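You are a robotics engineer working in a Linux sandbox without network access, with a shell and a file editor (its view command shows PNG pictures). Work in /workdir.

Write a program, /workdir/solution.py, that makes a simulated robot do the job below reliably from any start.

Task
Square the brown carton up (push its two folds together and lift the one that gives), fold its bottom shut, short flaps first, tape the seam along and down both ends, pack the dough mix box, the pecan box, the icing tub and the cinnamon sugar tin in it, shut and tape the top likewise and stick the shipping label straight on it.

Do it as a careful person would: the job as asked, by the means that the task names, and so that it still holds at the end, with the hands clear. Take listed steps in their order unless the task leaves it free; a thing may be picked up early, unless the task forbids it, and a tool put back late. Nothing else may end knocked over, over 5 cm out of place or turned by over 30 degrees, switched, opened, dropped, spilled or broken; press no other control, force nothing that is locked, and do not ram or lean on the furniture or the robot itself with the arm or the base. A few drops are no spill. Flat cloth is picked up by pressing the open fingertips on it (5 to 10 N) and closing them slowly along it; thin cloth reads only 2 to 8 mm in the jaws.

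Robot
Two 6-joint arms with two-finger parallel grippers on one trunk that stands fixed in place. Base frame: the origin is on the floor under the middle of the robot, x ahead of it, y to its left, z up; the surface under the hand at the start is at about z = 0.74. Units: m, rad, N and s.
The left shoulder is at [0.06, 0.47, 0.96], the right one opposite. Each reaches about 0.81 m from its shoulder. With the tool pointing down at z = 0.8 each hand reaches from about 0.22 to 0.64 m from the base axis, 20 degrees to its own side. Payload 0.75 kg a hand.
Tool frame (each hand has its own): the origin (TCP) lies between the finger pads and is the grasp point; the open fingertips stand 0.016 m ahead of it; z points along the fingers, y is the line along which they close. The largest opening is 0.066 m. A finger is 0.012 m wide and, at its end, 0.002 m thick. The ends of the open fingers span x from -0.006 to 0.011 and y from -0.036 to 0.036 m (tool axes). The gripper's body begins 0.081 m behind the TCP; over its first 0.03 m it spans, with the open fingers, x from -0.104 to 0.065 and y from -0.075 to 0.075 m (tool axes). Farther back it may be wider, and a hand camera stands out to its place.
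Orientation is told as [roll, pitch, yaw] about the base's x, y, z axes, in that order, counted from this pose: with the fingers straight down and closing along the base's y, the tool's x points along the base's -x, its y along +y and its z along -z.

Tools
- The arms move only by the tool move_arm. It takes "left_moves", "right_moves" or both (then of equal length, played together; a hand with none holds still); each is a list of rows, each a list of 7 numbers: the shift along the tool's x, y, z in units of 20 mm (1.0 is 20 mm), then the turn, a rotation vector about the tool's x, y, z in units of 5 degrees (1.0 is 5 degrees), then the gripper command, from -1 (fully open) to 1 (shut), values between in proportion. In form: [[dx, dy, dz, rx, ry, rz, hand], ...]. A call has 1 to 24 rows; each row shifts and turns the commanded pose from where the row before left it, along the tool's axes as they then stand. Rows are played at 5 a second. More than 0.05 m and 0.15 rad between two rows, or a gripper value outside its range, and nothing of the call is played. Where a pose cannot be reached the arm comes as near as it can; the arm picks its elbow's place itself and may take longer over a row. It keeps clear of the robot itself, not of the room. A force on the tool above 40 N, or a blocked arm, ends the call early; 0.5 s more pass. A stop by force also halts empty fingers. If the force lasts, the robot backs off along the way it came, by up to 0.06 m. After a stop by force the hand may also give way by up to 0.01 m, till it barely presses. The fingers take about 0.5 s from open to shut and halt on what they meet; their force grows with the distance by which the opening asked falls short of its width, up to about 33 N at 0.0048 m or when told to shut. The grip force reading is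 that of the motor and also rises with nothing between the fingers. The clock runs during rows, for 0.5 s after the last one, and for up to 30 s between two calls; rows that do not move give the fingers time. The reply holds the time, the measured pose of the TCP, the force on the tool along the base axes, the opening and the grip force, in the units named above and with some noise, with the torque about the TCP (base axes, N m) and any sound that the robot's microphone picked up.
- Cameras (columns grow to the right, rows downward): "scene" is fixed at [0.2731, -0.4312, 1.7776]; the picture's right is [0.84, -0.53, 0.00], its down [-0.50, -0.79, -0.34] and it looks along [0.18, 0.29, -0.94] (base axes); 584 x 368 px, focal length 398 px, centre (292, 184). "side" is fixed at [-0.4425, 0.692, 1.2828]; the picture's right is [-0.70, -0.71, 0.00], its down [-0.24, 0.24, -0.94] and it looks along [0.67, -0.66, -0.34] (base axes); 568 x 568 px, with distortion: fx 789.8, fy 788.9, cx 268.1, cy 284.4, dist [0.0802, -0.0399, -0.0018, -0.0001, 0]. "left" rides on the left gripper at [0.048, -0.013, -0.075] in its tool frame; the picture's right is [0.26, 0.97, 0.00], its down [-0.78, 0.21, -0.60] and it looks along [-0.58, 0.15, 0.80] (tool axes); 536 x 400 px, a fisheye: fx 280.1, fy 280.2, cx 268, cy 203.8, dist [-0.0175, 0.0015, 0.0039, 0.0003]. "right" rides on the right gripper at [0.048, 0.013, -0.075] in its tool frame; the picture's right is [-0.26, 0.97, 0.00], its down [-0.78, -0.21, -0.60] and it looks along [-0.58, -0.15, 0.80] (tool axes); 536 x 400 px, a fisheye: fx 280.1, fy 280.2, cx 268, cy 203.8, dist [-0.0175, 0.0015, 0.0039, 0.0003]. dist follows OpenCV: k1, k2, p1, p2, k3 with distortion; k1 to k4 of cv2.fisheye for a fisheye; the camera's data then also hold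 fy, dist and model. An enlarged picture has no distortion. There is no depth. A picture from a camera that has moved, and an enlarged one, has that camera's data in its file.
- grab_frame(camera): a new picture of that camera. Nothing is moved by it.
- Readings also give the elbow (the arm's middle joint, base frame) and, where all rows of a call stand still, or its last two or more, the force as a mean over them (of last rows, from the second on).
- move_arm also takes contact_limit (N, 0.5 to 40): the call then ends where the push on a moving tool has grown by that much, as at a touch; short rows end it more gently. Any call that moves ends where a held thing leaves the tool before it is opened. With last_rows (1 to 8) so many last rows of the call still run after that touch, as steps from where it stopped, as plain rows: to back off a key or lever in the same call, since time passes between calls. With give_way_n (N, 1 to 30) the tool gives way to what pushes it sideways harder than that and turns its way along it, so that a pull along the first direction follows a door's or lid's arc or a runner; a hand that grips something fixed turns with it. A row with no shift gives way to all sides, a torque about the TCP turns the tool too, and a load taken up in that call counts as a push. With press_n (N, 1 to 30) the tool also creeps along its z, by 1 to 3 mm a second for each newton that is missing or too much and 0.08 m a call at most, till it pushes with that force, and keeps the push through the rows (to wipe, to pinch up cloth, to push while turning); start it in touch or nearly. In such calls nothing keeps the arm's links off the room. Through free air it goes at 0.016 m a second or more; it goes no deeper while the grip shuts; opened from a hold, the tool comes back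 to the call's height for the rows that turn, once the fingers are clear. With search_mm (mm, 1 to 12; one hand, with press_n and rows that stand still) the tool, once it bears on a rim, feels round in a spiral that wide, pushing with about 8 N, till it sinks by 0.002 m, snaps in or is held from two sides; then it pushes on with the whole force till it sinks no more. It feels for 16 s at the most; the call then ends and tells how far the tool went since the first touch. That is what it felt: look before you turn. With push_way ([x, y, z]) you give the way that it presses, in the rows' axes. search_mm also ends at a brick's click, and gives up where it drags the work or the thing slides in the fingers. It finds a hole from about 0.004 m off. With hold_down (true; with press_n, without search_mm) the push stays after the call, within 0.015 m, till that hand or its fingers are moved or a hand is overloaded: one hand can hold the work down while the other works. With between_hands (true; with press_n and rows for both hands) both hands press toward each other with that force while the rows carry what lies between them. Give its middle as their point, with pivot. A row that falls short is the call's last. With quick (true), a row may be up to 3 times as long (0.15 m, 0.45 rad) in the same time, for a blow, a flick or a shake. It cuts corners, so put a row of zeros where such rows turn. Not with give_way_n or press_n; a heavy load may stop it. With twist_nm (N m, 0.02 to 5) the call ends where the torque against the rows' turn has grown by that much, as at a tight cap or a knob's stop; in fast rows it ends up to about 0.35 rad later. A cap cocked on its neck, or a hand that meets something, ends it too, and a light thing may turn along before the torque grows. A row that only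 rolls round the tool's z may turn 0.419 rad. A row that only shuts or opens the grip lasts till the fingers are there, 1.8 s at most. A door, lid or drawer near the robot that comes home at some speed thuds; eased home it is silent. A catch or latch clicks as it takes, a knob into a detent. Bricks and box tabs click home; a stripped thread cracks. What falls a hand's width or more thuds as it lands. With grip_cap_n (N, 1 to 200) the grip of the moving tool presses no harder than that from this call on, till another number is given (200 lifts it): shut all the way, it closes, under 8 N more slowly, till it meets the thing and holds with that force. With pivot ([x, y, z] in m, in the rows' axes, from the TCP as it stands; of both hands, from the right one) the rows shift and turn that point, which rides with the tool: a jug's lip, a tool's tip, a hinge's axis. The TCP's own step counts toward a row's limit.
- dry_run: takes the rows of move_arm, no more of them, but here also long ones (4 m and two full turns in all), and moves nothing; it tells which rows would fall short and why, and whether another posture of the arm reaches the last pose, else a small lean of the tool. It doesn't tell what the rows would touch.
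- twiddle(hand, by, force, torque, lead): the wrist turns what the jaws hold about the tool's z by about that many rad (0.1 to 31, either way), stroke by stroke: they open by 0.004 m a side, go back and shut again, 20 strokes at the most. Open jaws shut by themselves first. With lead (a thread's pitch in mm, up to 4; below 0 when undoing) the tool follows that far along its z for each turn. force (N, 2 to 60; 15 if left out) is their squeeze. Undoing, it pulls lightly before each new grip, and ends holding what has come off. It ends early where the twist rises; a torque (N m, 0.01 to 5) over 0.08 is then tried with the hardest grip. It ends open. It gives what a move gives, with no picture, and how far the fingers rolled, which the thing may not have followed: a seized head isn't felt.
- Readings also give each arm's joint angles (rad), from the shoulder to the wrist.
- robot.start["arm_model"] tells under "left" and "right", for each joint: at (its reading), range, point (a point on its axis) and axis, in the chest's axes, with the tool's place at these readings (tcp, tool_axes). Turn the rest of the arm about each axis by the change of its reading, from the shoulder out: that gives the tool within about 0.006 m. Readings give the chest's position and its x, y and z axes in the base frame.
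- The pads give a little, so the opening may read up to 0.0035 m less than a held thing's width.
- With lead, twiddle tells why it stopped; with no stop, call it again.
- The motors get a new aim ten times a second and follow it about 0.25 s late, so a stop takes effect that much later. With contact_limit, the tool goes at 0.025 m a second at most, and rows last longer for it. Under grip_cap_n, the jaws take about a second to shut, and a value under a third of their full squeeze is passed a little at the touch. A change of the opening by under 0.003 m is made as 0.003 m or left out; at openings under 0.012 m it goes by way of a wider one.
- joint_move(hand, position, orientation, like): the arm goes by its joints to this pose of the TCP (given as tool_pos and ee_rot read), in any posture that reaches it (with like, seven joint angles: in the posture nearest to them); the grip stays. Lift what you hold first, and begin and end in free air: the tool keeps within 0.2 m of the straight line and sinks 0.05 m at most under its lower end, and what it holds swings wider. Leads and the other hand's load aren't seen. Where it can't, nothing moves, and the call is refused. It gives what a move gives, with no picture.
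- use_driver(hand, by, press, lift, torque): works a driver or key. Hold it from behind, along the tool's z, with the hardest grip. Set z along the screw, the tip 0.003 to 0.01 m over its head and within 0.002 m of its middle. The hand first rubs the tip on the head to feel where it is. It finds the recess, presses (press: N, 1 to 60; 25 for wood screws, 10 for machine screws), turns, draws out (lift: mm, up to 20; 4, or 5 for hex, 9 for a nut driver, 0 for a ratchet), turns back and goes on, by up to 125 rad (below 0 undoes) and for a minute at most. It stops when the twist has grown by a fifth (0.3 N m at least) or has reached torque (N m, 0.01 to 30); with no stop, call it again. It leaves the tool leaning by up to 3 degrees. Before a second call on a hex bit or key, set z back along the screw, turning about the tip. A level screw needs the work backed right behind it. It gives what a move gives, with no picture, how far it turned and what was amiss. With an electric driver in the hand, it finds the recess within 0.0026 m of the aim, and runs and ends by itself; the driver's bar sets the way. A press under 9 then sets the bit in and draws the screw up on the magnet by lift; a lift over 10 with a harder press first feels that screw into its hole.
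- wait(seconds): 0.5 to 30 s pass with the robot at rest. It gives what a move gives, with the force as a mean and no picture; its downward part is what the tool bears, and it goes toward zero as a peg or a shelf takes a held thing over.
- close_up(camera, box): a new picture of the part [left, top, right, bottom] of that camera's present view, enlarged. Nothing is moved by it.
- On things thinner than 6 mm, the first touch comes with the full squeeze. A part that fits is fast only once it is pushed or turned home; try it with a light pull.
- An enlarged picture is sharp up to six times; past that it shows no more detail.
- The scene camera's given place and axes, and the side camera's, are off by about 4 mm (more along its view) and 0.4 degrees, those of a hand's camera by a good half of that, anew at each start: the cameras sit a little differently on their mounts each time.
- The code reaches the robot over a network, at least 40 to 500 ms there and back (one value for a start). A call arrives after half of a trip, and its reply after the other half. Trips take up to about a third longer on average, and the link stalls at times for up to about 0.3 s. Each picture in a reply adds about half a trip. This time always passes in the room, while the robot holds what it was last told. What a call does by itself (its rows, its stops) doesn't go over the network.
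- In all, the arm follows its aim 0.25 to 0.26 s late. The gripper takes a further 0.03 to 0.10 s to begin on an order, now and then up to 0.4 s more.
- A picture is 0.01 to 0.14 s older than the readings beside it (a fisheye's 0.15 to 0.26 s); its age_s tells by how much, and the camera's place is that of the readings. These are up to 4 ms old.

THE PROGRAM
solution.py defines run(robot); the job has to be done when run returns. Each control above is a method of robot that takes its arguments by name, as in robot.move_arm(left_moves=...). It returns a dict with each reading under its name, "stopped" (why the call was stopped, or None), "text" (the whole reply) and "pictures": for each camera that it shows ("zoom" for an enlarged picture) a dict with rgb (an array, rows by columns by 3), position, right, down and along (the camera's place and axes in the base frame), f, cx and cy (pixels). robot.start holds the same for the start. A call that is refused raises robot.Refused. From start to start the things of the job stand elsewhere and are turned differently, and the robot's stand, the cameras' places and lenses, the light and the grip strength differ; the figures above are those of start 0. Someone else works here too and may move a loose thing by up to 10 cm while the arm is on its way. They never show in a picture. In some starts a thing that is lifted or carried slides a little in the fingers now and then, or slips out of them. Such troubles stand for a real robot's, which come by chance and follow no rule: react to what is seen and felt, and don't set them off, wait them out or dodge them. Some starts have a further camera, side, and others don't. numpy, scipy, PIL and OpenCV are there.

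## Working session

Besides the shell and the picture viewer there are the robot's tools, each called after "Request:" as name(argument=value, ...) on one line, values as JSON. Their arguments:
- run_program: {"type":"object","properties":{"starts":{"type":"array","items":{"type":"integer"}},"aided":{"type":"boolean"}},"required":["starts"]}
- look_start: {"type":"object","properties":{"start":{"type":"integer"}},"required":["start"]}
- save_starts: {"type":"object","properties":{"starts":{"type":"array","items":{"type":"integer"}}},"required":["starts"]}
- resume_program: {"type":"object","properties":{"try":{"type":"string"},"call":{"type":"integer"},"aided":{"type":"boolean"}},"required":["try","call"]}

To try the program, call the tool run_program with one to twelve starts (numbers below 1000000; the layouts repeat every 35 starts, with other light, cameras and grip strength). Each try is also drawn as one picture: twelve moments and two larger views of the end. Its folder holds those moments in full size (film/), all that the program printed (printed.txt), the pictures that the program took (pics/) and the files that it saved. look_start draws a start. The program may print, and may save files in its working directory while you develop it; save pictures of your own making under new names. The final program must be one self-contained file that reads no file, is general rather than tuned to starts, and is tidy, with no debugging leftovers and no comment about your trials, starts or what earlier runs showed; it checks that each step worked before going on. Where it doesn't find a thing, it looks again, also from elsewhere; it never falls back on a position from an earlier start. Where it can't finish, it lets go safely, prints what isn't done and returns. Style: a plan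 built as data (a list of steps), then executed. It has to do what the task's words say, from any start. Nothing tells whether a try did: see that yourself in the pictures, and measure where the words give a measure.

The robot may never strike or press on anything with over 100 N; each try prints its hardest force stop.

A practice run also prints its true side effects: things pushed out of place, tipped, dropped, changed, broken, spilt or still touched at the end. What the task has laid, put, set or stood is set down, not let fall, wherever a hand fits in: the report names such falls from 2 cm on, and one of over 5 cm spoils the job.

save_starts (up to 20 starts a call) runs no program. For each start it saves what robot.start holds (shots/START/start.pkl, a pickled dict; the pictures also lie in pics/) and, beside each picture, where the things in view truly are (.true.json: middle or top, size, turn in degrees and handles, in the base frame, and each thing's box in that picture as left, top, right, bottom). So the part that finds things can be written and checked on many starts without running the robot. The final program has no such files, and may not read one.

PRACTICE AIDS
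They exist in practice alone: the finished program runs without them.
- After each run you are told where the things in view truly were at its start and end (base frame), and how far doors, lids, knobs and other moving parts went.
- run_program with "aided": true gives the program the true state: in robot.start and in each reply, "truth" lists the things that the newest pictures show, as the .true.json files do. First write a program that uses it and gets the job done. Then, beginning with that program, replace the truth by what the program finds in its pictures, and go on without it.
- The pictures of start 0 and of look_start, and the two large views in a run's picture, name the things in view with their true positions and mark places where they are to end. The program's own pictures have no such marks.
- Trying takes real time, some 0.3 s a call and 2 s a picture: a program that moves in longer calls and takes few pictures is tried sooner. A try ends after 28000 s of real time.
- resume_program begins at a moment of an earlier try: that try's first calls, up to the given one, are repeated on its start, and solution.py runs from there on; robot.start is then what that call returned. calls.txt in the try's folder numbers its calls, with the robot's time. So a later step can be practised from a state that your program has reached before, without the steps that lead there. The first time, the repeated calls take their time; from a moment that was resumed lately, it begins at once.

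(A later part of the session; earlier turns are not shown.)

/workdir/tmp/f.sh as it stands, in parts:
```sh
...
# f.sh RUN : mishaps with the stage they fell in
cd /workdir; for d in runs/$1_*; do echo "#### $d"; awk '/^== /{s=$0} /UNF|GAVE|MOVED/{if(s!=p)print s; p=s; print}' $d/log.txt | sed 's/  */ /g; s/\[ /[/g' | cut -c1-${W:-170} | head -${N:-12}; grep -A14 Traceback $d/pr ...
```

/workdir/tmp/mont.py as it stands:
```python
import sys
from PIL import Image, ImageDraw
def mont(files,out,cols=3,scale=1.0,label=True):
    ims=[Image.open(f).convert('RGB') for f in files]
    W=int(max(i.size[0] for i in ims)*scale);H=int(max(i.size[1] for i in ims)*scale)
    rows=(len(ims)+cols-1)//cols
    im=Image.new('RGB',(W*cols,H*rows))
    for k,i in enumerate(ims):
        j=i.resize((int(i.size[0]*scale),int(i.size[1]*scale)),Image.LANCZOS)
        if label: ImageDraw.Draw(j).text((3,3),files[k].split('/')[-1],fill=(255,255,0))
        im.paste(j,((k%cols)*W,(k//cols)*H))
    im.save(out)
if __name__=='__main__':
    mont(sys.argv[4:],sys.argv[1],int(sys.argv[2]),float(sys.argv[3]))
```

Request:
run_program(starts=[45,58,47,43,67], aided=true)

```text
start 45: the program ran to its end; ended at 453 s after 252 calls; force stops 0; side effects: kit mix is still touched; kit pecans is still touched; kit icing is still touched; kit sugar is still touched; picture: runs/124_start45/film.png
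truly, at the start (base frame, m): dough mix box middle [0.293, 0.089, 0.779], turned 82.0 degrees; brown carton inside top [0.414, -0.166, 0.828], turned -126.0 degrees; pecan box middle [0.402, 0.164, 0.771], turned 82.0 degrees; icing tub middle [0.376, 0.047, 0.774], turned 79.0 degrees; cinnamon sugar tin middle [0.315, 0.201, 0.78], turned 79.0 degrees; shipping label middle [0.545, 0.036, 0.815], turned -91.0 degrees; brown carton back bottom flap middle [0.274, -0.274, 0.752], turned to 0.0 degrees (shut 90.0, open 0.0); brown carton back wall middle [0.354, -0.332, 0.752], turned to 178.0 degrees (shut 90.0, open 0.0); brown carton front bottom flap middle [0.375, -0.137, 0.742], turned to 0.0 degrees (shut 90.0, open 0.0); brown carton left bottom flap middle [0.398, -0.111, 0.749], turned to 0.0 degrees (shut 90.0, open 0.0); packing board middle [0.346, 0.122, 0.742], turned 79.0 degrees; brown carton left wall middle [0.475, -0.167, 0.749], turned to 2.0 degrees (shut 90.0, open 0.0); brown carton right bottom flap middle [0.257, -0.305, 0.745], turned to -0.0 degrees (shut 90.0, open 0.0); brown carton right wall middle [0.334, -0.361, 0.745], turned to 2.0 degrees (shut 90.0, open 0.0); brown carton back top flap middle [0.434, -0.391, 0.752], turned to 0.0 degrees (shut 90.0, open 0.0); brown carton front top flap middle [0.534, -0.253, 0.742], turned to 0.0 degrees (shut 90.0, open 0.0)
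truly, at the end (base frame, m): dough mix box middle [0.091, -0.058, 0.867], turned 60.0 degrees; brown carton inside top [0.414, -0.166, 0.828], turned -126.0 degrees; pecan box middle [-0.041, 0.059, 0.859], turned 1.0 degrees; icing tub middle [0.09, 0.062, 0.862], turned 19.0 degrees; cinnamon sugar tin middle [-0.039, -0.058, 0.868], turned 50.0 degrees; shipping label middle [0.545, 0.036, 0.815], turned -91.0 degrees; brown carton right wall middle [0.334, -0.361, 0.745], turned to 2.0 degrees (shut 90.0, open 0.0); brown carton back wall middle [0.354, -0.332, 0.752], turned to 178.0 degrees (shut 90.0, open 0.0); brown carton right top flap middle [0.41, -0.417, 0.745], turned to -0.0 degrees (shut 90.0, open 0.0); brown carton right bottom flap middle [0.257, -0.305, 0.745], turned to -0.0 degrees (shut 90.0, open 0.0); brown carton back top flap middle [0.434, -0.391, 0.752], turned to 0.0 degrees (shut 90.0, open 0.0); brown carton back bottom flap middle [0.274, -0.274, 0.752], turned to 0.0 degrees (shut 90.0, open 0.0); red tape gun middle [0.433, -0.665, 0.769], turned 28.0 degrees
truly, parts that move: brown carton back bottom flap turns from 90 (shut) to 0 (open) degrees: 0 at the start, 0 to 0 on the way, 0 at the end; brown carton back wall turns from 90 (shut) to 0 (open) degrees: 178 at the start, 178 to 178 on the way, 178 at the end; brown carton front bottom flap turns from 90 (shut) to 0 (open) degrees: 0 at the start, 0 to 0 on the way, 0 at the end; brown carton left bottom flap turns from 90 (shut) to 0 (open) degrees: 0 at the start, 0 to 0 on the way, 0 at the end; brown carton left wall turns from 90 (shut) to 0 (open) degrees: 2 at the start, 2 to 2 on the way, 2 at the end; brown carton right bottom flap turns from 90 (shut) to 0 (open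) degrees: -0 at the start, -0 to -0 on the way, -0 at the end; brown carton right wall turns from 90 (shut) to 0 (open) degrees: 2 at the start, 2 to 2 on the way, 2 at the end; brown carton back top flap turns from 90 (shut) to 0 (open) degrees: 0 at the start, 0 to 0 on the way, 0 at the end
186 there is no room for the hands at the folds
205 there is no room for the hands at the folds
223 there is no room for the hands at the folds
241 there is no room for the hands at the folds

start 58: the program ran to its end; ended at 1323 s after 856 calls; force stops 2, the hardest at 45 N; side effects: tape gun on the floor; kit mix is still touched; kit pecans is still touched; kit icing is still touched; kit sugar is still touched; picture: runs/124_start58/film.png
truly, at the start (base frame, m): dough mix box middle [0.321, 0.147, 0.779], turned 115.0 degrees; brown carton inside top [0.401, -0.133, 0.828], turned -114.0 degrees; pecan box middle [0.371, 0.269, 0.771], turned 115.0 degrees; icing tub middle [0.414, 0.157, 0.774], turned 112.0 degrees; cinnamon sugar tin middle [0.279, 0.254, 0.78], turned 112.0 degrees; shipping label middle [0.549, 0.126, 0.815], turned -106.0 degrees; packing board middle [0.348, 0.204, 0.742], turned 112.0 degrees; brown carton left bottom flap middle [0.374, -0.082, 0.749], turned to 0.0 degrees (shut 90.0, open 0.0); brown carton front bottom flap middle [0.356, -0.112, 0.742], turned to 0.0 degrees (shut 90.0, open 0.0); label feeder middle [0.574, 0.119, 0.777], turned -106.0 degrees; brown carton back bottom flap middle [0.286, -0.267, 0.752], turned to 0.0 degrees (shut 90.0, open 0.0); brown carton left wall middle [0.46, -0.121, 0.749], turned to 2.0 degrees (shut 90.0, open 0.0); brown carton right bottom flap middle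 [0.275, -0.301, 0.745], turned to -0.0 degrees (shut 90.0, open 0.0); brown carton back wall middle [0.376, -0.308, 0.752], turned to 178.0 degrees (shut 90.0, open 0.0); brown carton right wall middle [0.362, -0.34, 0.745], turned to 2.0 degrees (shut 90.0, open 0.0); brown carton left top flap middle [0.547, -0.16, 0.749], turned to 0.0 degrees (shut 90.0, open 0.0)
truly, at the end (base frame, m): brown carton middle [0.357, -0.241, 0.881], turned -39.0 degrees; dough mix box middle [0.089, -0.058, 0.867], turned 90.0 degrees; brown carton inside top [0.412, -0.174, 0.931], turned -39.0 degrees; pecan box middle [-0.042, 0.059, 0.859], turned 0.0 degrees; icing tub middle [0.088, 0.063, 0.862], turned 51.0 degrees; cinnamon sugar tin middle [-0.042, -0.057, 0.868], turned 82.0 degrees; shipping label middle [0.549, 0.126, 0.815], turned -106.0 degrees; brown carton front bottom flap middle [0.385, -0.208, 0.937], turned to 90.2 degrees (shut 90.0, open 0.0); brown carton right bottom flap middle [0.47, -0.223, 0.933], turned to 90.0 degrees (shut 90.0, open 0.0); brown carton front top flap middle [0.357, -0.241, 0.783], turned to 0.7 degrees (shut 90.0, open 0.0); brown carton right wall middle [0.504, -0.249, 0.881], turned to 92.1 degrees (shut 90.0, open 0.0); brown carton left bottom flap middle [0.35, -0.121, 0.933], turned to 90.0 degrees (shut 90.0, open 0.0); brown carton back bottom flap middle [0.435, -0.137, 0.937], turned to 90.3 degrees (shut 90.0, open 0.0); packing board middle [0.348, 0.204, 0.742], turned 112.0 degrees; brown carton left wall middle [0.315, -0.095, 0.881], turned to 92.1 degrees (shut 90.0, open 0.0); brown carton right top flap middle [0.504, -0.25, 0.787], turned to -0.0 degrees (shut 90.0, open 0.0)
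truly, parts that move: brown carton left bottom flap turns from 90 (shut) to 0 (open) degrees: 0 at the start, 0 to 101.9 on the way, 90 at the end; brown carton front bottom flap turns from 90 (shut) to 0 (open) degrees: 0 at the start, -1.1 to 90.3 on the way, 90.2 at the end; brown carton back bottom flap turns from 90 (shut) to 0 (open) degrees: 0 at the start, -15.4 to 90.3 on the way, 90.3 at the end; brown carton left wall turns from 90 (shut) to 0 (open) degrees: 2 at the start, 2 to 135 on the way, 92.1 at the end; brown carton right bottom flap turns from 90 (shut) to 0 (open) degrees: -0 at the start, -0 to 100.4 on the way, 90 at the end; brown carton back wall turns from 90 (shut) to 0 (open) degrees: 178 at the start, 45 to 178 on the way, 87.9 at the end; brown carton right wall turns from 90 (shut) to 0 (open) degrees: 2 at the start, 2 to 135 on the way, 92.1 at the end; brown carton left top flap turns from 90 (shut) to 0 (open) degrees: 0 at the start, 0 to 0 on the way, 0 at the end
208 the table is not felt beside the carton
281 the carton is not square
329 the fold does not give
585 the right arm was stopped on its way: stopped (right hand): the held thing left the tool; the commanded pose is now the measured one
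690 a move was stopped: stopped in row 10 (right hand): the force on the tool passed its limit at 45 N (the readings are from after the stop); the commanded pose is now the measured one
791 a move was stopped: stopped in row 11 (right hand): the force on the tool passed its limit at 43 N (the readings are from after the stop); the commanded pose is now the measured one
847 the tape gun is not to be seen

start 47: the program ran to its end; ended at 446 s after 355 calls; force stops 0; side effects: kit mix is still touched; kit pecans is still touched; kit icing is still touched; kit sugar is still touched; picture: runs/124_start47/film.png
truly, at the start (base frame, m): brown carton middle [0.453, -0.168, 0.742], turned -105.0 degrees; dough mix box middle [0.394, 0.144, 0.779], turned -91.0 degrees; brown carton inside top [0.405, -0.155, 0.828], turned -105.0 degrees; pecan box middle [0.296, 0.055, 0.771], turned -91.0 degrees; icing tub middle [0.306, 0.175, 0.774], turned -94.0 degrees; cinnamon sugar tin middle [0.386, 0.029, 0.78], turned -94.0 degrees; shipping label middle [0.51, 0.106, 0.815], turned -75.0 degrees; packing board middle [0.345, 0.104, 0.742], turned -94.0 degrees; label feeder middle [0.535, 0.113, 0.777], turned -75.0 degrees; brown carton back bottom flap middle [0.315, -0.307, 0.752], turned to 0.0 degrees (shut 90.0, open 0.0); brown carton front bottom flap middle [0.358, -0.143, 0.742], turned to 0.0 degrees (shut 90.0, open 0.0); brown carton left bottom flap middle [0.37, -0.11, 0.749], turned to 0.0 degrees (shut 90.0, open 0.0); brown carton back wall middle [0.41, -0.332, 0.752], turned to 178.0 degrees (shut 90.0, open 0.0); brown carton left wall middle [0.462, -0.134, 0.749], turned to 2.0 degrees (shut 90.0, open 0.0);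 brown carton back top flap middle [0.506, -0.357, 0.752], turned to 0.0 degrees (shut 90.0, open 0.0); brown carton front top flap middle [0.549, -0.193, 0.742], turned to 0.0 degrees (shut 90.0, open 0.0)
truly, at the end (base frame, m): brown carton middle [0.48, -0.342, 0.855], turned 143.0 degrees; dough mix box middle [0.092, -0.062, 0.867], turned -149.0 degrees; brown carton inside top [0.386, -0.333, 0.822], turned 143.0 degrees; pecan box middle [-0.037, 0.06, 0.859], turned -149.0 degrees; icing tub middle [0.093, 0.06, 0.862], turned -154.0 degrees; cinnamon sugar tin middle [-0.033, -0.062, 0.868], turned 176.0 degrees; shipping label middle [0.51, 0.106, 0.815], turned -75.0 degrees; brown carton right bottom flap middle [0.317, -0.336, 0.959], turned to 10.8 degrees (shut 90.0, open 0.0); brown carton front bottom flap middle [0.419, -0.42, 0.855], turned to 1.1 degrees (shut 90.0, open 0.0); brown carton right wall middle [0.374, -0.261, 0.967], turned to 67.5 degrees (shut 90.0, open 0.0); brown carton back bottom flap middle [0.281, -0.314, 0.853], turned to -2.1 degrees (shut 90.0, open 0.0); brown carton back wall middle [0.342, -0.237, 0.854], turned to 112.5 degrees (shut 90.0, open 0.0); brown carton left bottom flap middle [0.39, -0.392, 0.742], turned to 0.8 degrees (shut 90.0, open 0.0); brown carton right top flap middle [0.432, -0.186, 0.965], turned to 2.9 degrees (shut 90.0, open 0.0); red tape gun middle [0.463, -0.613, 0.769], turned 21.0 degrees; brown carton left wall middle [0.447, -0.317, 0.742], turned to 67.5 degrees (shut 90.0, open 0.0)
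truly, parts that move: brown carton back bottom flap turns from 90 (shut) to 0 (open) degrees: 0 at the start, -2.3 to 0.2 on the way, -2.1 at the end; brown carton front bottom flap turns from 90 (shut) to 0 (open) degrees: 0 at the start, 0 to 1.2 on the way, 1.1 at the end; brown carton left bottom flap turns from 90 (shut) to 0 (open) degrees: 0 at the start, -0.1 to 1 on the way, 0.8 at the end; brown carton back wall turns from 90 (shut) to 0 (open) degrees: 178 at the start, 46.8 to 178 on the way, 112.5 at the end; brown carton left wall turns from 90 (shut) to 0 (open) degrees: 2 at the start, 2 to 133.2 on the way, 67.5 at the end; brown carton back top flap turns from 90 (shut) to 0 (open) degrees: 0 at the start, -2.1 to 0 on the way, -1.5 at the end; brown carton front top flap turns from 90 (shut) to 0 (open) degrees: 0 at the start, 0 to 0.6 on the way, 0.6 at the end; brown carton left top flap turns from 90 (shut) to 0 (open) degrees: 0 at the start, 0 to 1.3 on the way, 1.3 at the end
251 the right hand has no free way within its reach
312 the carton is not to be seen as it should be
329 the carton is not to be seen as it should be
346 the carton is not to be seen as it should be

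start 43: the program ran to its end; ended at 403 s after 323 calls; force stops 1, the hardest at 45 N; side effects: kit carton back bottom is still touched; kit mix is still touched; kit pecans is still touched; kit icing is still touched; kit sugar is still touched; kit carton right bottom is still touched; picture: runs/124_start43/film.png
truly, at the start (base frame, m): brown carton middle [0.467, -0.194, 0.742], turned -104.0 degrees; dough mix box middle [0.404, 0.221, 0.779], turned -79.0 degrees; brown carton inside top [0.419, -0.182, 0.828], turned -104.0 degrees; pecan box middle [0.325, 0.114, 0.771], turned -79.0 degrees; icing tub middle [0.311, 0.234, 0.774], turned -82.0 degrees; cinnamon sugar tin middle [0.419, 0.107, 0.78], turned -82.0 degrees; shipping label middle [0.596, 0.075, 0.815], turned -56.0 degrees; packing board middle [0.364, 0.172, 0.742], turned -82.0 degrees; brown carton left bottom flap middle [0.383, -0.137, 0.749], turned to 0.0 degrees (shut 90.0, open 0.0); brown carton front bottom flap middle [0.371, -0.17, 0.742], turned to 0.0 degrees (shut 90.0, open 0.0); brown carton left wall middle [0.476, -0.16, 0.749], turned to 2.0 degrees (shut 90.0, open 0.0); brown carton back bottom flap middle [0.33, -0.335, 0.752], turned to 0.0 degrees (shut 90.0, open 0.0); label feeder middle [0.617, 0.09, 0.777], turned -56.0 degrees; brown carton right bottom flap middle [0.326, -0.37, 0.745], turned to -0.0 degrees (shut 90.0, open 0.0); brown carton back wall middle [0.426, -0.359, 0.752], turned to 178.0 degrees (shut 90.0, open 0.0); brown carton left top flap middle [0.568, -0.183, 0.749], turned to 0.0 degrees (shut 90.0, open 0.0)
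truly, at the end (base frame, m): brown carton middle [0.359, -0.558, 0.842], turned -95.0 degrees; dough mix box middle [0.088, -0.058, 0.867], turned -150.0 degrees; brown carton inside top [0.303, -0.492, 0.891], turned -95.0 degrees; pecan box middle [-0.042, 0.062, 0.859], turned -150.0 degrees; icing tub middle [0.086, 0.06, 0.862], turned -170.0 degrees; cinnamon sugar tin middle [-0.041, -0.061, 0.868], turned -113.0 degrees; shipping label middle [0.596, 0.075, 0.815], turned -56.0 degrees; brown carton back bottom flap middle [0.246, -0.429, 0.949], turned to -3.2 degrees (shut 90.0, open 0.0); brown carton right bottom flap middle [0.251, -0.573, 0.985], turned to -0.4 degrees (shut 90.0, open 0.0); brown carton back wall middle [0.345, -0.429, 0.957], turned to 93.1 degrees (shut 90.0, open 0.0); brown carton right wall middle [0.345, -0.57, 0.994], turned to 86.9 degrees (shut 90.0, open 0.0); brown carton back top flap middle [0.443, -0.426, 0.966], turned to 0.0 degrees (shut 90.0, open 0.0); brown carton right top flap middle [0.44, -0.567, 1.003], turned to 0.0 degrees (shut 90.0, open 0.0); brown carton front bottom flap middle [0.261, -0.561, 0.832], turned to -0.9 degrees (shut 90.0, open 0.0); brown carton left bottom flap middle [0.264, -0.423, 0.801], turned to 9.2 degrees (shut 90.0, open 0.0); brown carton left wall middle [0.359, -0.416, 0.805], turned to 86.9 degrees (shut 90.0, open 0.0)
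truly, parts that move: brown carton left bottom flap turns from 90 (shut) to 0 (open) degrees: 0 at the start, 0 to 23.8 on the way, 9.2 at the end; brown carton front bottom flap turns from 90 (shut) to 0 (open) degrees: 0 at the start, -1.1 to 1 on the way, -0.9 at the end; brown carton left wall turns from 90 (shut) to 0 (open) degrees: 2 at the start, 2 to 133.7 on the way, 86.9 at the end; brown carton back bottom flap turns from 90 (shut) to 0 (open) degrees: 0 at the start, -6.1 to 0 on the way, -3.2 at the end; brown carton right bottom flap turns from 90 (shut) to 0 (open) degrees: -0 at the start, -11.6 to 1.4 on the way, -0.4 at the end; brown carton back wall turns from 90 (shut) to 0 (open) degrees: 178 at the start, 46.3 to 178 on the way, 93.1 at the end; brown carton left top flap turns from 90 (shut) to 0 (open) degrees: 0 at the start, 0 to 0 on the way, 0 at the end; brown carton right wall turns from 90 (shut) to 0 (open) degrees: 2 at the start, 2 to 133.7 on the way, 86.9 at the end
251 the right arm was stopped on its way: stopped (right hand): the force on the tool passed its limit at 45 N (the readings are from after the stop); the commanded pose is now the measured one
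272 the carton is not to be seen as it should be
292 the carton is not to be seen as it should be
312 the carton is not to be seen as it should be

start 67: the program ran to its end; ended at 1534 s after 995 calls; force stops 0; side effects: none; picture: runs/124_start67/film.png
truly, at the start (base frame, m): brown carton middle [0.357, -0.199, 0.742], turned -85.0 degrees; dough mix box middle [0.293, 0.12, 0.779], turned 88.0 degrees; brown carton inside top [0.308, -0.204, 0.828], turned -85.0 degrees; pecan box middle [0.393, 0.207, 0.771], turned 88.0 degrees; icing tub middle [0.38, 0.087, 0.774], turned 85.0 degrees; cinnamon sugar tin middle [0.303, 0.235, 0.78], turned 85.0 degrees; shipping label middle [0.559, 0.024, 0.815], turned -81.0 degrees; packing board middle [0.342, 0.159, 0.742], turned 85.0 degrees; brown carton left wall middle [0.354, -0.164, 0.749], turned to 2.0 degrees (shut 90.0, open 0.0); label feeder middle [0.584, 0.028, 0.777], turned -81.0 degrees; brown carton left top flap middle [0.449, -0.155, 0.749], turned to 0.0 degrees (shut 90.0, open 0.0); brown carton left bottom flap middle [0.26, -0.173, 0.749], turned to 0.0 degrees (shut 90.0, open 0.0); brown carton front top flap middle [0.456, -0.19, 0.742], turned to 0.0 degrees (shut 90.0, open 0.0); brown carton front bottom flap middle [0.259, -0.208, 0.742], turned to 0.0 degrees (shut 90.0, open 0.0); brown carton back wall middle [0.374, -0.368, 0.752], turned to 178.0 degrees (shut 90.0, open 0.0); brown carton back top flap middle [0.472, -0.359, 0.752], turned to 0.0 degrees (shut 90.0, open 0.0)
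truly, at the end (base frame, m): brown carton middle [0.452, -0.105, 0.797], turned -44.0 degrees; dough mix box middle [0.397, -0.231, 0.781], turned 137.0 degrees; icing tub middle [0.328, -0.152, 0.776], turned 37.0 degrees; shipping label middle [0.365, -0.193, 0.855], turned -134.0 degrees; brown carton back top flap middle [0.357, -0.196, 0.853], turned to 90.1 degrees (shut 90.0, open 0.0); red tape gun middle [0.419, -0.616, 0.769], turned 26.0 degrees; brown carton back wall middle [0.327, -0.227, 0.797], turned to 88.4 degrees (shut 90.0, open 0.0); brown carton right top flap middle [0.447, -0.22, 0.849], turned to 89.9 degrees (shut 90.0, open 0.0); brown carton right wall middle [0.477, -0.251, 0.797], turned to 91.6 degrees (shut 90.0, open 0.0); brown carton left top flap middle [0.332, -0.112, 0.849], turned to 89.9 degrees (shut 90.0, open 0.0); brown carton front top flap middle [0.422, -0.136, 0.853], turned to 90.2 degrees (shut 90.0, open 0.0); brown carton back bottom flap middle [0.357, -0.196, 0.742], turned to 90.0 degrees (shut 90.0, open 0.0); packing board middle [0.342, 0.159, 0.742], turned 85.0 degrees
truly, parts that move: brown carton left wall turns from 90 (shut) to 0 (open) degrees: 2 at the start, 2 to 135 on the way, 91.6 at the end; brown carton left top flap turns from 90 (shut) to 0 (open) degrees: 0 at the start, 0 to 95.9 on the way, 89.9 at the end; brown carton left bottom flap turns from 90 (shut) to 0 (open) degrees: 0 at the start, 0 to 99.1 on the way, 89.7 at the end; brown carton front top flap turns from 90 (shut) to 0 (open) degrees: 0 at the start, -55.1 to 90.3 on the way, 90.2 at the end; brown carton front bottom flap turns from 90 (shut) to 0 (open) degrees: 0 at the start, -0.9 to 90.3 on the way, 90 at the end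; brown carton back wall turns from 90 (shut) to 0 (open) degrees: 178 at the start, 45 to 178 on the way, 88.4 at the end; brown carton back top flap turns from 90 (shut) to 0 (open) degrees: 0 at the start, -52.1 to 90.3 on the way, 90.1 at the end; brown carton back bottom flap turns from 90 (shut) to 0 (open) degrees: 0 at the start, -15.9 to 90.3 on the way, 90 at the end
```

```bash
cd /workdir; cat tmp/sweep.out | sed 's/ tape!r room[-0-9.]* q\[[^]]*\]/ t!/g' | cut -d'|' -f1 | cut -c1-200; for s in 58 47 43; do echo "## $s"; awk '/^== /{on=($2>=5)} on' runs/124_start$s/log.txt | sed 's/  */ /g; s/\[ /[/g' | cut -c1-190 | head -38; done
```

```text
0 B(19,-6,-4)  t! T(-12,8,4) B(17,11,3)  t! T(10,8,-5)  t! 
1 B(13,18,-2) tape UNF the right hand has no free way T(11,-5,-1)  t! B(27,-1,3)  t! T(-11,6,0)  t! 
2 B(2,-5,6)  t! T(-10,2,2) B(-2,-13,-1)  t! T(4,1,-3)  t! 
3 B(-6,-7,6)  t! T(2,-10,-1) B(12,-9,5)  t! T(-9,-3,0) 
4 B(32,3,8) T(-10,3,-1)  t! B(26,-9,6) T(1,10,-0)  t! 
5 B(26,13,2)  t! T(-5,-11,-1) B(8,-13,-3)  t! T(12,4,-3)  t! 
6 B(14,-3,0)  t! T(-3,12,1)  t! B(20,-3,4)  t! T(-9,-11,4) 
7 B(18,16,5)  t! T(-7,-5,4) B(-10,14,6)  t! T(-1,-5,-2)  t! 
8 B(5,20,-0) tape UNF the right hand has no free way T(7,9,-1)  t! B(10,-2,-3)  t! T(-1,-6,-2)  t! 
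9 B(29,-5,3)  t! T(7,5,4) B(29,17,-4) tape UNF the right hand has no free way T(-2,-0,-4)  t! 
10 B(33,-8,6) T(-8,0,-4)  t! B(21,14,1)  t! T(11,8,-2)  t! 
11 B(-4,2,3)  t! T(-11,-8,4) B(-7,-10,7) T(3,-3,0) 
12 B(1,18,-2) tape UNF the right hand has no free way T(-8,-4,-3)  t! B(20,-11,7) T(9,-12,0) 
13 B(29,15,6)  t! T(-6,-10,4) B(18,-15,7) T(12,-5,3) 
14 B(27,-2,4)  t! T(9,3,0)  t! B(24,10,2)  t! T(2,6,-4)  t! 
15 B(21,14,0)  t! T(-11,2,-4)  t! B(22,-3,1)  t! T(11,7,3) 
16 B(16,0,-3)  t! T(-4,3,-5)  t! B(29,15,-3) tape UNF the right hand has no free way T(7,-8,2) 
17 B(28,-9,3)  t! T(-3,-7,-1)  t! B(9,6,5)  t! T(-12,-6,1) 
18 B(8,10,-1)  t! T(-10,11,1)  t! B(19,5,2)  t! T(-9,-4,2) 
19 B(9,17,-1) tape UNF the right hand has no free way T(-11,-5,2) B(25,4,-0)  t! T(10,10,-1)  t! 
20 B(3,1,-3)  t! T(1,-2,-4)  t! B(-6,20,4)  t! T(-1,3,-2)  t! 
21 B(25,6,5)  t! T(-10,3,5) B(9,-11,7) T(4,-7,2) 
22 B(6,-8,-3)  t! T(4,-1,5) B(28,14,-3) tape UNF the right hand has no free way T(1,3,-4)  t! 
23 B(21,7,-2) tape UNF the right hand has no free way T(-9,4,4) B(-1,-7,5)  t! T(-1,-2,-2)  t! 
24 B(5,-1,3)  t! T(0,2,1) B(29,-12,5) T(8,5,-1)  t! 
25 B(-3,-15,-1)  t! T(-3,-12,-3)  t! B(35,13,-3) tape UNF the right hand has no free way T(-7,6,4) 
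26 B(12,-7,-3)  t! T(5,8,0)  t! B(19,-9,3)  t! T(-8,0,-2)  t! 
27 B(21,-4,-3)  t! T(-4,10,3) B(-10,-8,-0)  t! T(11,-2,-3)  t! 
28 B(28,16,5)  t! T(-11,-11,-2)  t! B(29,18,2)  t! T(7,-4,3) 
29 B(-8,3,2)  t! T(-6,-9,-5)  t! B(8,-2,-4) tape UNF the right hand has no free way T(-6,7,1)  t! 
30 B(1,0,-3)  t! T(2,7,4) B(5,-11,1)  t! T(2,-6,1) 
31 B(31,-13,4)  t! T(-1,4,-5)  t! B(-8,-9,8) T(-5,2,5) 
32 B(-3,5,1)  t! T(-4,4,5) B(34,8,6)  t! T(-1,-4,0) 
33 B(10,5,7)  t! T(-6,2,-1)  t! B(24,4,-2)  t! T(0,-6,-5)  t! 
34 B(-10,16,-1) tape UNF the right hand has no free way T(4,-0,3) B(30,16,2)  t! T(11,10,2) 
## 58
== 5 square the carton #180
 Sleeve [0.446 -0.154 -24.54 1. ] [0.95 0.02 0.12] | BOX446,-153,742/y-114/t0
approach l (-0.048,S-43,-2,8,(0,0),34,30) m1.41 | r (-0.048,S-43,-2,8,(0,0),5) m1.70
 Sleeve [0.446 -0.152 -24.3 1. ] [0.82 0.02 0.07] | BOX446,-153,742/y-114/t0
UNF #208 the table is not felt beside the carton @ unfold:1310
failed #210 |l e[1 1 -1] F[10 -10 -7] w66.0 |r e[-3 0 0] F[0 1 -9] w66.0 
 Sleeve [0.446 -0.154 -24.3 1. ] [0.95 0.02 0.13] | 
approach l (-0.048,S-43,-2,8,(0,0),34,30) m1.38 | r (-0.048,S-43,-2,8,(0,0),5) m1.76
 Sleeve [0.447 -0.149 -24.06 1. ] [0.82 0.01 0.07] | 
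pushed #254 |l e[-57 -35 1] F[8 -12 -8] w66.0 |r e[-1 12 1] F[0 0 -3] w66.0 
k7 -0.0071 #256 |l e[-60 -34 -2] F[4 -7 -8] w66.0 |r e[-1 13 2] F[7 2 -4] w66.0 
k10 -0.0139 #259 |l e[-29 -17 -1] F[8 -10 -10] w66.0 |r e[-3 6 1] F[-7 -3 -2] w66.0 
held #269 |r e[-1 0 -3] F[-3 -3 1] w66.0 
 Sleeve [0.388 -0.185 -2.3 1. ] [0.92 0.03 0.11] | BOX388,-185,742/y-93/t0
UNF #281 the carton is not square @ overbend:1344
failed #282 |l e[-1 -1 0] F[-1 7 -2] w66.0 |r e[-1 0 0] F[2 -1 2] w66.0 BOX388,-185,742/y-93/t0
 Sleeve [0.389 -0.184 -2.54 1. ] [0.91 0.03 0.13] | BOX388,-185,742/y-93/t0
approach l (0,S0,0,0,(0,0),34,15) m1.60 | r (0,S0,0,0,(0,0),20) m1.97
 Sleeve [0.388 -0.189 -2.54 1. ] [0.92 0.01 0.08] | BOX388,-185,742/y-93/t0
pushed #326 |l e[-2 -1 1] F[-4 27 12] w66.0 |r e[0 -1 0] F[3 -21 -5] w66.1 BOX389,-186,742/y-93/t0
k7 0.0002 #328 |l e[-4 0 -4] F[13 0 -4] w66.0 |r e[4 -7 3] F[0 -19 -4] w66.1 BOX389,-183,763/y-92/t10
UNF #329 the fold does not give @ unfold:1324
failed #330 |l e[-1 -2 1] F[-12 21 9] w66.0 |r e[1 -2 -1] F[-1 -5 3] w66.0 BOX390,-187,742/y-93/t0
 Sleeve [0.391 -0.187 -2.78 1. ] [0.91 0.02 0.13] | BOX390,-187,742/y-93/t0
approach l (-0.025,S0,0,0,(0,0),34,0) m1.76 | r (-0.025,S0,0,0,(0,0),20) m1.97
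 Sleeve [0.389 -0.186 -2.06 1. ] [0.93 0.02 0.09] | BOX390,-187,742/y-93/t0
pushed #377 |l e[-5 -1 1] F[-7 30 11] w66.1 |r e[2 -1 0] F[1 -21 -4] w66.1 BOX389,-189,742/y-92/t0
k7 -0.0092 #379 |l e[-7 -2 -4] F[10 4 -7] w66.0 |r e[5 1 3] F[0 -14 -2] w66.0 lw26
k10 -0.0478 #382 |l e[-9 -7 1] F[7 -3 -5] w65.8 |r e[0 -1 1] F[1 -7 -7] w66.0 BOX387,-191,742/y-92/t0 lw61
held #392 |r e[1 1 1] F[-2 -3 4] w66.0 BOX386,-185,742/y-93/t0 lw135
 Sleeve [0.387 -0.186 -2.06 92.5 ] [0.93 0.02 0.11] | BOX386,-186,742/y-93/t0 lw94
== 6 stand it bottom up #405
approach r (15,1,-0.01,25,83) m1.83
 Sleeve [0.387 -0.183 -1.82 91.2 ] [0.96 0.03 0.08] | BOX386,-186,742/y-93/t0 lw94
pinch #419 |r e[1 1 1] F[0 1 -6] w3.2 BOX383,-185,745/y-94/t3 Kb-15 lw93
carried #422 |r e[-1 -2 0] F[-12 -10 -3] w2.6 BOX326,-234,883/y-44/t90 Kb5 lw89
down #425 |r e[1 -1 1] F[2 0 3] w2.5 BOX329,-234,882/y-44/t90 Kb6 lw90
 Carton [0.395 -0.17 46. -0.48 7.04 4.96 0. ] [0.94 0.03 0.12] | BOX329,-233,881/y-43/t90
## 47
== 5 square the carton #178
 Sleeve [0.448 -0.168 -14.3 1. ] [0.96 0.03 0.14] | BOX453,-168,742/y-105/t0
approach l (-0.048,S-43,-24,8,(0,0.04),24,15) m0.82 | r (-0.048,S-43,-24,8,(0,0.04),20) m1.98
 Sleeve [0.448 -0.165 -14.06 1. ] [0.93 0.01 0.06] | BOX453,-168,742/y-105/t0
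pushed #222 |l e[-3 0 2] F[7 9 -2] w65.9 |r e[4 1 0] F[-4 -16 3] w66.1 BOX414,-192,742/y-94/t0
k7 -0.0111 #224 |l e[-8 -2 -3] F[15 -3 -4] w65.9 |r e[4 2 1] F[-1 -14 -4] w65.9 BOX410,-194,742/y-94/t0 lw26
k10 -0.0367 #227 |l e[-5 -1 -3] F[8 -1 -10] w66.1 |r e[0 -8 -2] F[1 -12 -6] w65.9 BOX412,-188,749/y-95/t3 lw49
held #237 |r e[-3 3 -2] F[-4 -2 3] w65.9 BOX413,-228,742/y-95/t0 lw133
 Sleeve [0.362 -0.467 0.18 95.6 ] [0.87 0.04 0.25] | BOX385,-455,901/y-88/t67 lw73
== 6 stand it bottom up #251
 (35, -1, -0.04, 35, 91) fl0 room -0.21@12 q5 69@5 jump 0.79 gap -31@0 ['table', 'stand', 'mast', 'leaflet', 'tape gun', 'label feeder', 'dough mix box', 'pecan box', 'icing tub', 'cinnamon 
 (35, -1, -0.04, 35, 87) fl0 room -0.05@12 q5 69@5 jump 0.79 gap -31@0 ['table', 'stand', 'mast', 'leaflet', 'tape gun', 'label feeder', 'dough mix box', 'pecan box', 'icing tub', 'cinnamon 
 (35, -1, -0.04, 35, 83) fl0 room 0.11@12 q5 69@5 jump 0.79 gap -31@0 ['table', 'stand', 'mast', 'leaflet', 'tape gun', 'label feeder', 'dough mix box', 'pecan box', 'icing tub', 'cinnamon s
 (35, -1, -0.04, 35, 79) fl0 room 0.27@12 q5 69@5 jump 0.79 gap -31@0 ['table', 'stand', 'mast', 'leaflet', 'tape gun', 'label feeder', 'dough mix box', 'pecan box', 'icing tub', 'cinnamon s
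UNF #251 the right hand has no free way within its reach @ stand_up:1374 approach:1222 <lambda>:1374 choose:2070 choose:500
failed #253 |l e[-2 -1 0] F[-2 8 -2] w65.5 |r e[-1 1 -1] F[4 -4 2] w65.9 BOX385,-455,901/y-88/t67 lw73
 Sleeve [0.435 -0.34 45.22 97.4 ] [0.92 0.07 0.17] | BOX465,-379,864/y133/t94 lw86
approach r (15,-1,-0.01,25,83) m1.79
 Sleeve [0.435 -0.34 42.26 101.3 ] [0.92 0.06 0.21] | BOX465,-379,864/y133/t94 lw86
pinch #285 |r e[0 -1 0] F[0 -1 -7] w0.0 BOX500,-314,861/y146/t102 lw78 rb11
carried #288 |r e[0 -1 0] F[-13 -10 -4] w0.0 BOX502,-311,861/y146/t102
down #296 |r e[-2 5 0] F[6 5 8] w0.0 BOX502,-307,862/y141/t103 lw77 rt15
 Carton [0.395 -0.29 130. -0.56 50. 50. 62. ] [0.76 0.16 0.25] | BOX480,-342,855/y143/t113 lw68
 Sleeve [0.457 -0.323 52.26 107.8 ] [0.84 0.2 0.24] | BOX480,-342,855/y143/t113 lw68
UNF #312 the carton is not to be seen as it should be @ stand_up:1388 look_for:1394 look:1214 carton:1075
failed #313 |l e[-2 -1 0] F[-3 10 -4] w65.5 |r e[-1 0 0] F[2 0 -4] w65.9 BOX480,-342,855/y143/t113 rt3
 Carton [0.39 -0.285 130. 0.08 47.6 47.44 60.08 ] [0.75 0.18 0.25] | BOX480,-342,855/y143/t113 lw68
 Sleeve [0.457 -0.322 52.5 107.5 ] [0.85 0.2 0.24] | BOX480,-342,855/y143/t113 lw68
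UNF #329 the carton is not to be seen as it should be @ stand_up:1349 look:1214 carton:1075
failed #330 |r e[-1 0 0] F[1 2 -6] w65.9 
 Carton [0.394 -0.285 130. -0.08 49.04 49.04 60.56 ] [0.76 0.17 0.25] | BOX480,-342,855/y143/t113 lw68
 Sleeve [0.458 -0.323 52.74 108.1 ] [0.84 0.2 0.24] | BOX480,-342,855/y143/t113 lw68
UNF #346 the carton is not to be seen as it should be @ stand_up:1349 look:1214 carton:1075
failed #347 |r e[-1 0 0] F[2 -1 -3] w65.9 
GAVE UP stand it bottom up
## 43
== 5 square the carton #175
 Sleeve [0.471 -0.197 -13.7 1. ] [0.95 0.01 0.19] | BOX467,-194,742/y-104/t0
approach l (-0.048,S-42,-10,8,(0,0),45,15) m0.87 | r (-0.048,S-42,-10,8,(0,0),20) m1.98
 Sleeve [0.47 -0.195 -13.7 2.5 ] [0.93 0.01 0.09] | BOX467,-194,742/y-104/t0
pushed #218 |l e[1 -1 3] F[14 2 -3] w66.0 |r e[2 1 1] F[-8 -13 4] w66.0 BOX433,-207,742/y-94/t0
k7 -0.0124 #220 |l e[-6 -1 -1] F[11 1 -4] w66.0 |r e[3 4 2] F[0 -13 -3] w66.0 BOX429,-206,742/y-93/t0 lw27
k10 -0.0504 #223 |l e[-11 -6 2] F[8 -5 -6] w65.8 |r e[-1 -1 -1] F[0 -6 -6] w66.0 BOX427,-210,742/y-92/t0 lw61
held #233 |r e[-2 3 -4] F[-4 -3 1] w66.0 BOX439,-201,742/y-91/t0 lw134
 Sleeve [0.301 -0.412 -25.22 97.5 ] [0.54 0.08 0.34] | BOX388,-362,872/y-65/t47 lw88
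== 6 stand it bottom up #247
approach r (-10,1,-0.01,25,83) m1.65
UNF #251 the right arm was stopped on its way: stopped (right hand): the force on the tool passed i @ stand_up:1374 approach:1224 enter:553 travel:543 <genexpr>:543 jump:326
failed #253 |l e[0 0 0] F[-1 5 -2] w66.0 |r e[0 0 0] F[2 -4 1] w66.0 BOX371,-360,865/y-60/t64 Kb-6 lb24 lw85
 Sleeve [0.356 -0.496 -5.22 109.7 ] [0.86 0.03 0.43] | BOX351,-533,949/y-90/t58 lw74
UNF #272 the carton is not to be seen as it should be @ stand_up:1349 look:1214 carton:1075
failed #273 |l e[-2 -1 -2] F[2 13 -1] w66.0 |r e[0 1 0] F[1 5 -7] w66.0 BOX351,-533,949/y-90/t58 lb9 lw74 rb-12
 Sleeve [0.331 -0.482 88.78 65.9 ] [0.84 0.07 0.38] | BOX360,-541,950/y-95/t62 Kb-3 lw72
UNF #292 the carton is not to be seen as it should be @ stand_up:1349 look:1214 carton:1075
failed #293 |r e[0 1 0] F[1 4 -8] w66.0 BOX360,-541,950/y-95/t62 Kb-3 lw72
 Sleeve [0.366 -0.507 -0.26 100. ] [0.81 0.04 0.4 ] | BOX365,-545,950/y-97/t64 Kb-3 lw71
UNF #312 the carton is not to be seen as it should be @ stand_up:1349 look:1214 carton:1075
failed #313 |r e[0 1 0] F[0 4 -7] w66.0 BOX365,-545,950/y-97/t64 lw71 rb-11
GAVE UP stand it bottom up
```

```bash
cd /workdir && awk '/^== /{on=($2>=8)} on' runs/124_start58/log.txt | sed 's/  */ /g; s/\[ /[/g' | cut -c1-200 | grep -v vuz | head -40; sed -n 578,600p runs/124_start58/calls.txt | tr '\n' ';'; ls runs/124_start58/pics | grep png | awk -F_ '$1>640' | tr '\n' ' '
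```

```text
== 8 tape the bottom #492
 Carton [0.409 -0.17 52.96 90. 90. 90. 90. ] [0.85 0.04 0.13] | BOX357,-242,881/y-39/t90 lw92
 tape gun [0.4201 -0.5798 6.4 ] 0.56 0.06
gun r (0,0,5) m1.94
gun #512 |l e[0 -2 9] F[0 -1 13] w65.5 |r e[-4 -1 -4] F[6 -4 -2] w21.7 GUN-326,-252,120/t17
tape l (48,45) m1.97 | r (-4,-15,-70) m1.94
UNF #585 the right arm was stopped on its way: stopped (right hand): the held thing left the tool; @ tape:1848 park:989 travel:543 <genexpr>:543 jump:326
failed #586 |r e[0 0 0] F[0 2 2] w0.0 *thud GUN-533,-336,-168/t178
 Carton [0.414 -0.17 50.96 90. 90. 90. 90. ] [0.92 0.04 0.12] | BOX357,-241,881/y-39/t90 lw92
 tape gun [0.3242 -0.7906 35. ] 0.36 0.20
 MOVED tape gun [-0.0959 -0.2107 0. ]
 tape gun [0.3631 -0.9194 26.3 ] 0.14 0.23
 tape gun [0.5034 -0.8504 9.3 ] 0.14 0.06
 tape gun [0.3243 -0.7832 17.5 ] 0.21 0.66
 tape gun [0.31 -0.766 -1.2 ] 0.23 0.54
 tape gun [0.3852 -0.8726 -58.4 ] 0.44 0.50
 tape gun [0.2996 -0.8504 -30. ] 0.00 0.00
 tape gun [0.3053 -0.841 -26.3 ] 0.14 0.73
 tape gun [0.373 -0.7725 -50.3 ] 0.44 0.09
 MOVED tape gun [0.0488 0.0181 0. ]
 tape gun [0.3134 -0.7648 -10. ] 0.19 0.46
 tape gun [0.3138 -0.7631 -10.9 ] 0.19 0.48
 tape gun [0.249 -0.8615 -27.5 ] 0.08 0.65
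 tape gun [0.3067 -0.7619 -1.5 ] 0.23 0.55
 tape gun [0.2835 -0.9201 0. ] 0.14 0.60
 tape gun [0.2996 -0.8504 -30. ] 0.00 0.00
 tape gun [0.455 -0.7537 -3.7 ] 0.17 0.78
 tape gun [0.3711 -0.7708 -52.5 ] 0.43 0.11
gun r (-7,-6,15) m1.79
UNF #690 row 10 (right hand): the force on the tool passed its limit at 45 N (the readings are from @ fetch_gun:1732 go:1202 move:1199
failed #691 |l e[0 0 0] F[0 1 0] w66.0 |r e[0 0 0] F[0 0 1] w49.9 GUN-531,-365,-163/t175 lw92
 Carton [0.414 -0.17 52.96 90. 90. 90. 90. ] [0.92 0.04 0.12] | BOX357,-241,881/y-39/t90 lw92
 tape gun [0.4012 -0.8881 23.7 ] 0.02 0.37
 tape gun [0.3236 -0.7731 -26.6 ] 0.18 0.51
 tape gun [0.2684 -0.8512 -20. ] 0.11 0.64
 tape gun [0.2177 -0.7114 49.4 ] 0.04 0.19
 tape gun [0.3635 -0.8181 74.9 ] 0.45 0.48
 tape gun [0.2996 -0.8504 -30. ] 0.00 0.00
 tape gun [0.4499 -0.82 -24.4 ] 0.23 0.76
 tape gun [0.3743 -0.7905 -52.5 ] 0.39 0.12
578 954.8 s move_arm;579 958.5 s move_arm;580 960.1 s joint_move;581 961.6 s joint_move;582 963.0 s joint_move;583 964.7 s joint_move;584 966.4 s joint_move;585 968.4 s joint_move;586 968.8 s close_up;587 970.3 s move_arm;588 972.2 s move_arm;589 974.8 s move_arm;590 976.3 s joint_move;591 977.9 s joint_move;592 978.2 s close_up;593 980.6 s move_arm;594 982.4 s joint_move;595 984.2 s joint_move;596 985.5 s wait;597 985.9 s grab_frame;598 988.2 s move_arm;599 989.8 s joint_move;600 991.2 s wait;646_zoom.png 652_left.png 656_right.png 660_right.png 661_zoom.png 665_right.png 666_zoom.png 668_right.png 669_zoom.png 673_right.png 674_zoom.png 678_right.png 679_zoom.png 684_right.png 685_zoom.png 689_right.png 690_zoom.png 695_right.png 696_zoom.png 701_right.png 702_zoom.png 707_right.png 708_zoom.png 710_right.png 711_zoom.png 715_right.png 716_zoom.png 720_right.png 721_zoom.png 726_right.png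 727_zoom.png 731_right.png 732_zoom.png 736_right.png 737_zoom.png 743_right.png 744_zoom.png 748_zoom.png 755_zoom.png 759_left.png 763_right.png 767_right.png 768_zoom.png 770_right.png 771_zoom.png 775_right.png 776_zoom.png 781_right.png 782_zoom.png 787_right.png 788_zoom.png 792_right.png 793_zoom.png 797_right.png 798_zoom.png 803_right.png 804_zoom.png 809_right.png 810_zoom.png 812_right.png 813_zoom.png 817_right.png 818_zoom.png 822_right.png 823_zoom.png 828_right.png 829_zoom.png 834_right.png 835_zoom.png 839_right.png 840_zoom.png 845_right.png 846_zoom.png 851_zoom.png 858_zoom.png 862_left.png 866_right.png 870_right.png 871_zoom.png 873_right.png 874_zoom.png 878_right.png 880_zoom.png 884_right.png 885_zoom.png 890_right.png 891_zoom.png 895_right.png 896_zoom.png 900_right.png 901_zoom.png 906_right.png 907_zoom.png 908_zoom.png 
```

View /workdir/runs/124_start58/film.png

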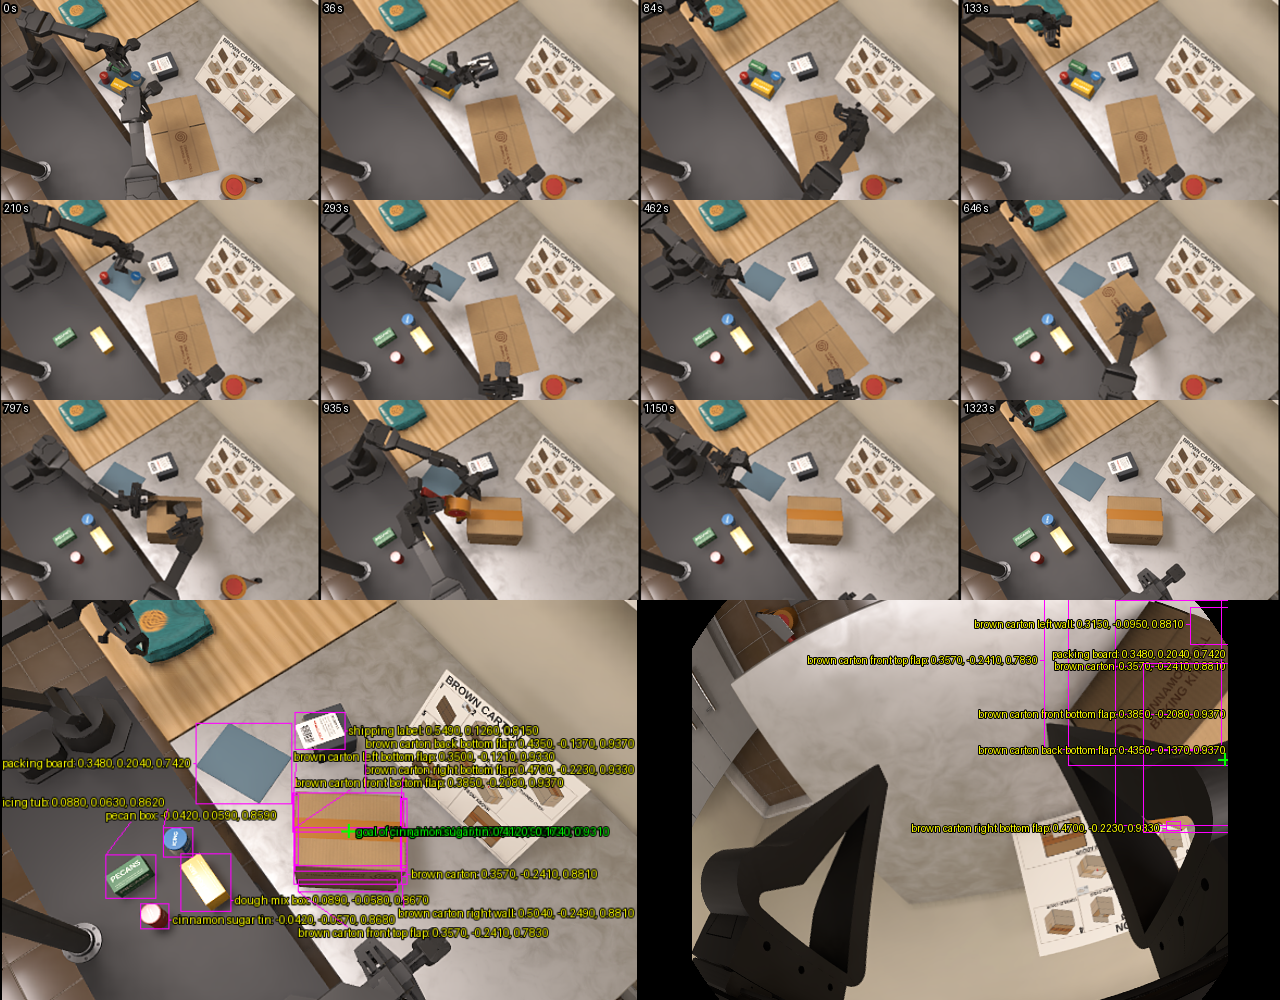

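```bash
cd /workdir && for r in 124_start58 113_start102 124_start67; do echo "## $r"; grep "vuz" runs/$r/log.txt | sed 's/  */ /g; s/\[ /[/g' | awk 'NR%6==1 || /^off/' | cut -c1-120 | head -11; done; python3 tmp/mont.py tmp/a.png 3 0.9 $(ls runs/124_start58/pics/*_zoom.png | awk -F/ '{n=$NF+0; if(n>545 && n<650) print}')
```

```text
## 124_start58
-0.136 -0.038 #530 vuz[8 -128 -39] lag[-1 -11 1] w22.1 *rip GUN-1,-170,110/t91
-0.136 -0.010 #536 vuz[7 -119 -14] lag[0 0 4] w22.7 *rip GUN-2,-158,137/t91
-0.106 0.014 #542 vuz[2 -97 12] lag[5 9 0] w21.7 GUN-9,-126,162/t90
-0.022 0.014 #551 vuz[3 -9 13] lag[4 4 0] w21.7 GUN-8,-13,165/t91
0.062 0.014 #557 vuz[4 79 10] lag[3 1 0] w21.8 GUN-6,101,162/t90
0.100 0.014 #564 vuz[2 112 8] lag[5 6 1] w22.1 GUN-6,141,159/t90
0.124 0.004 #570 vuz[5 133 -10] lag[2 8 7] w21.7 GUN-3,209,122/t92
0.124 -0.018 #576 vuz[9 122 -33] lag[-2 1 8] w22.6 *rip GUN2,237,63/t93
off #579 vuz[5 195 79] lag[2 -3 4] w22.6 *snap GUN-4,262,212/t91
## 113_start102
-0.136 -0.038 #391 vuz[10 -127 -41] lag[-3 -15 3] w22.1 *rip GUN3,-144,115/t90
-0.136 -0.010 #397 vuz[6 -119 -14] lag[1 0 4] w22.7 *rip GUN1,-133,143/t90
-0.106 0.014 #403 vuz[3 -91 9] lag[4 5 0] w21.8 GUN-6,-103,164/t90
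-0.022 0.014 #412 vuz[4 -4 10] lag[3 3 0] w21.8 *rip BOX390,-211,881/y-40/t90 GUN-5,-5,165/t90
0.062 0.014 #418 vuz[4 80 7] lag[3 2 1] w22.0 GUN-4,107,162/t90
0.100 0.014 #425 vuz[3 113 2] lag[4 8 1] w22.5 GUN-4,147,158/t90
0.124 0.004 #431 vuz[5 133 -16] lag[2 11 8] w21.8 GUN-0,216,116/t91
0.124 -0.018 #437 vuz[10 118 -39] lag[-3 0 9] w22.7 GUN2,224,73/t92
off #440 vuz[4 190 72] lag[3 -3 6] w22.7 *snap GUN-5,263,207/t90
-0.136 -0.038 #839 vuz[10 -120 -40] lag[-3 0 2] w22.7 GUN6,-157,113/t92
-0.120 0.019 #845 vuz[6 -103 15] lag[1 -1 4] w21.8 GUN3,-141,164/t91
## 124_start67
-0.136 -0.038 #386 vuz[13 -122 -37] lag[-6 -12 -1] w22.3 *rip GUN7,-161,111/t90
-0.136 -0.010 #392 vuz[9 -115 -14] lag[-2 0 4] w22.7 *rip GUN4,-152,136/t91
-0.106 0.014 #398 vuz[3 -93 14] lag[4 8 0] w21.6 GUN-5,-119,162/t90
-0.022 0.014 #407 vuz[4 -4 15] lag[3 3 0] w21.6 GUN-5,-7,164/t90
0.062 0.014 #413 vuz[3 78 9] lag[4 5 1] w22.3 *rip GUN-5,102,161/t90
0.100 0.014 #420 vuz[2 117 6] lag[5 4 1] w22.3 *rip GUN-5,147,158/t90
0.130 0.008 #426 vuz[0 151 -13] lag[7 -1 13] w21.6 GUN-6,203,128/t90
0.130 -0.008 #432 vuz[9 126 -25] lag[-2 1 9] w22.7 *rip GUN2,243,70/t93
off #436 vuz[4 198 77] lag[3 -2 5] w22.7 *snap GUN-4,266,209/t90
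-0.136 -0.038 #822 vuz[9 -116 -40] lag[-2 -2 2] w22.7 GUN2,-155,109/t91
-0.132 0.018 #828 vuz[9 -92 15] lag[-2 -20 3] w21.6 *rip GUN2,-133,161/t90
```

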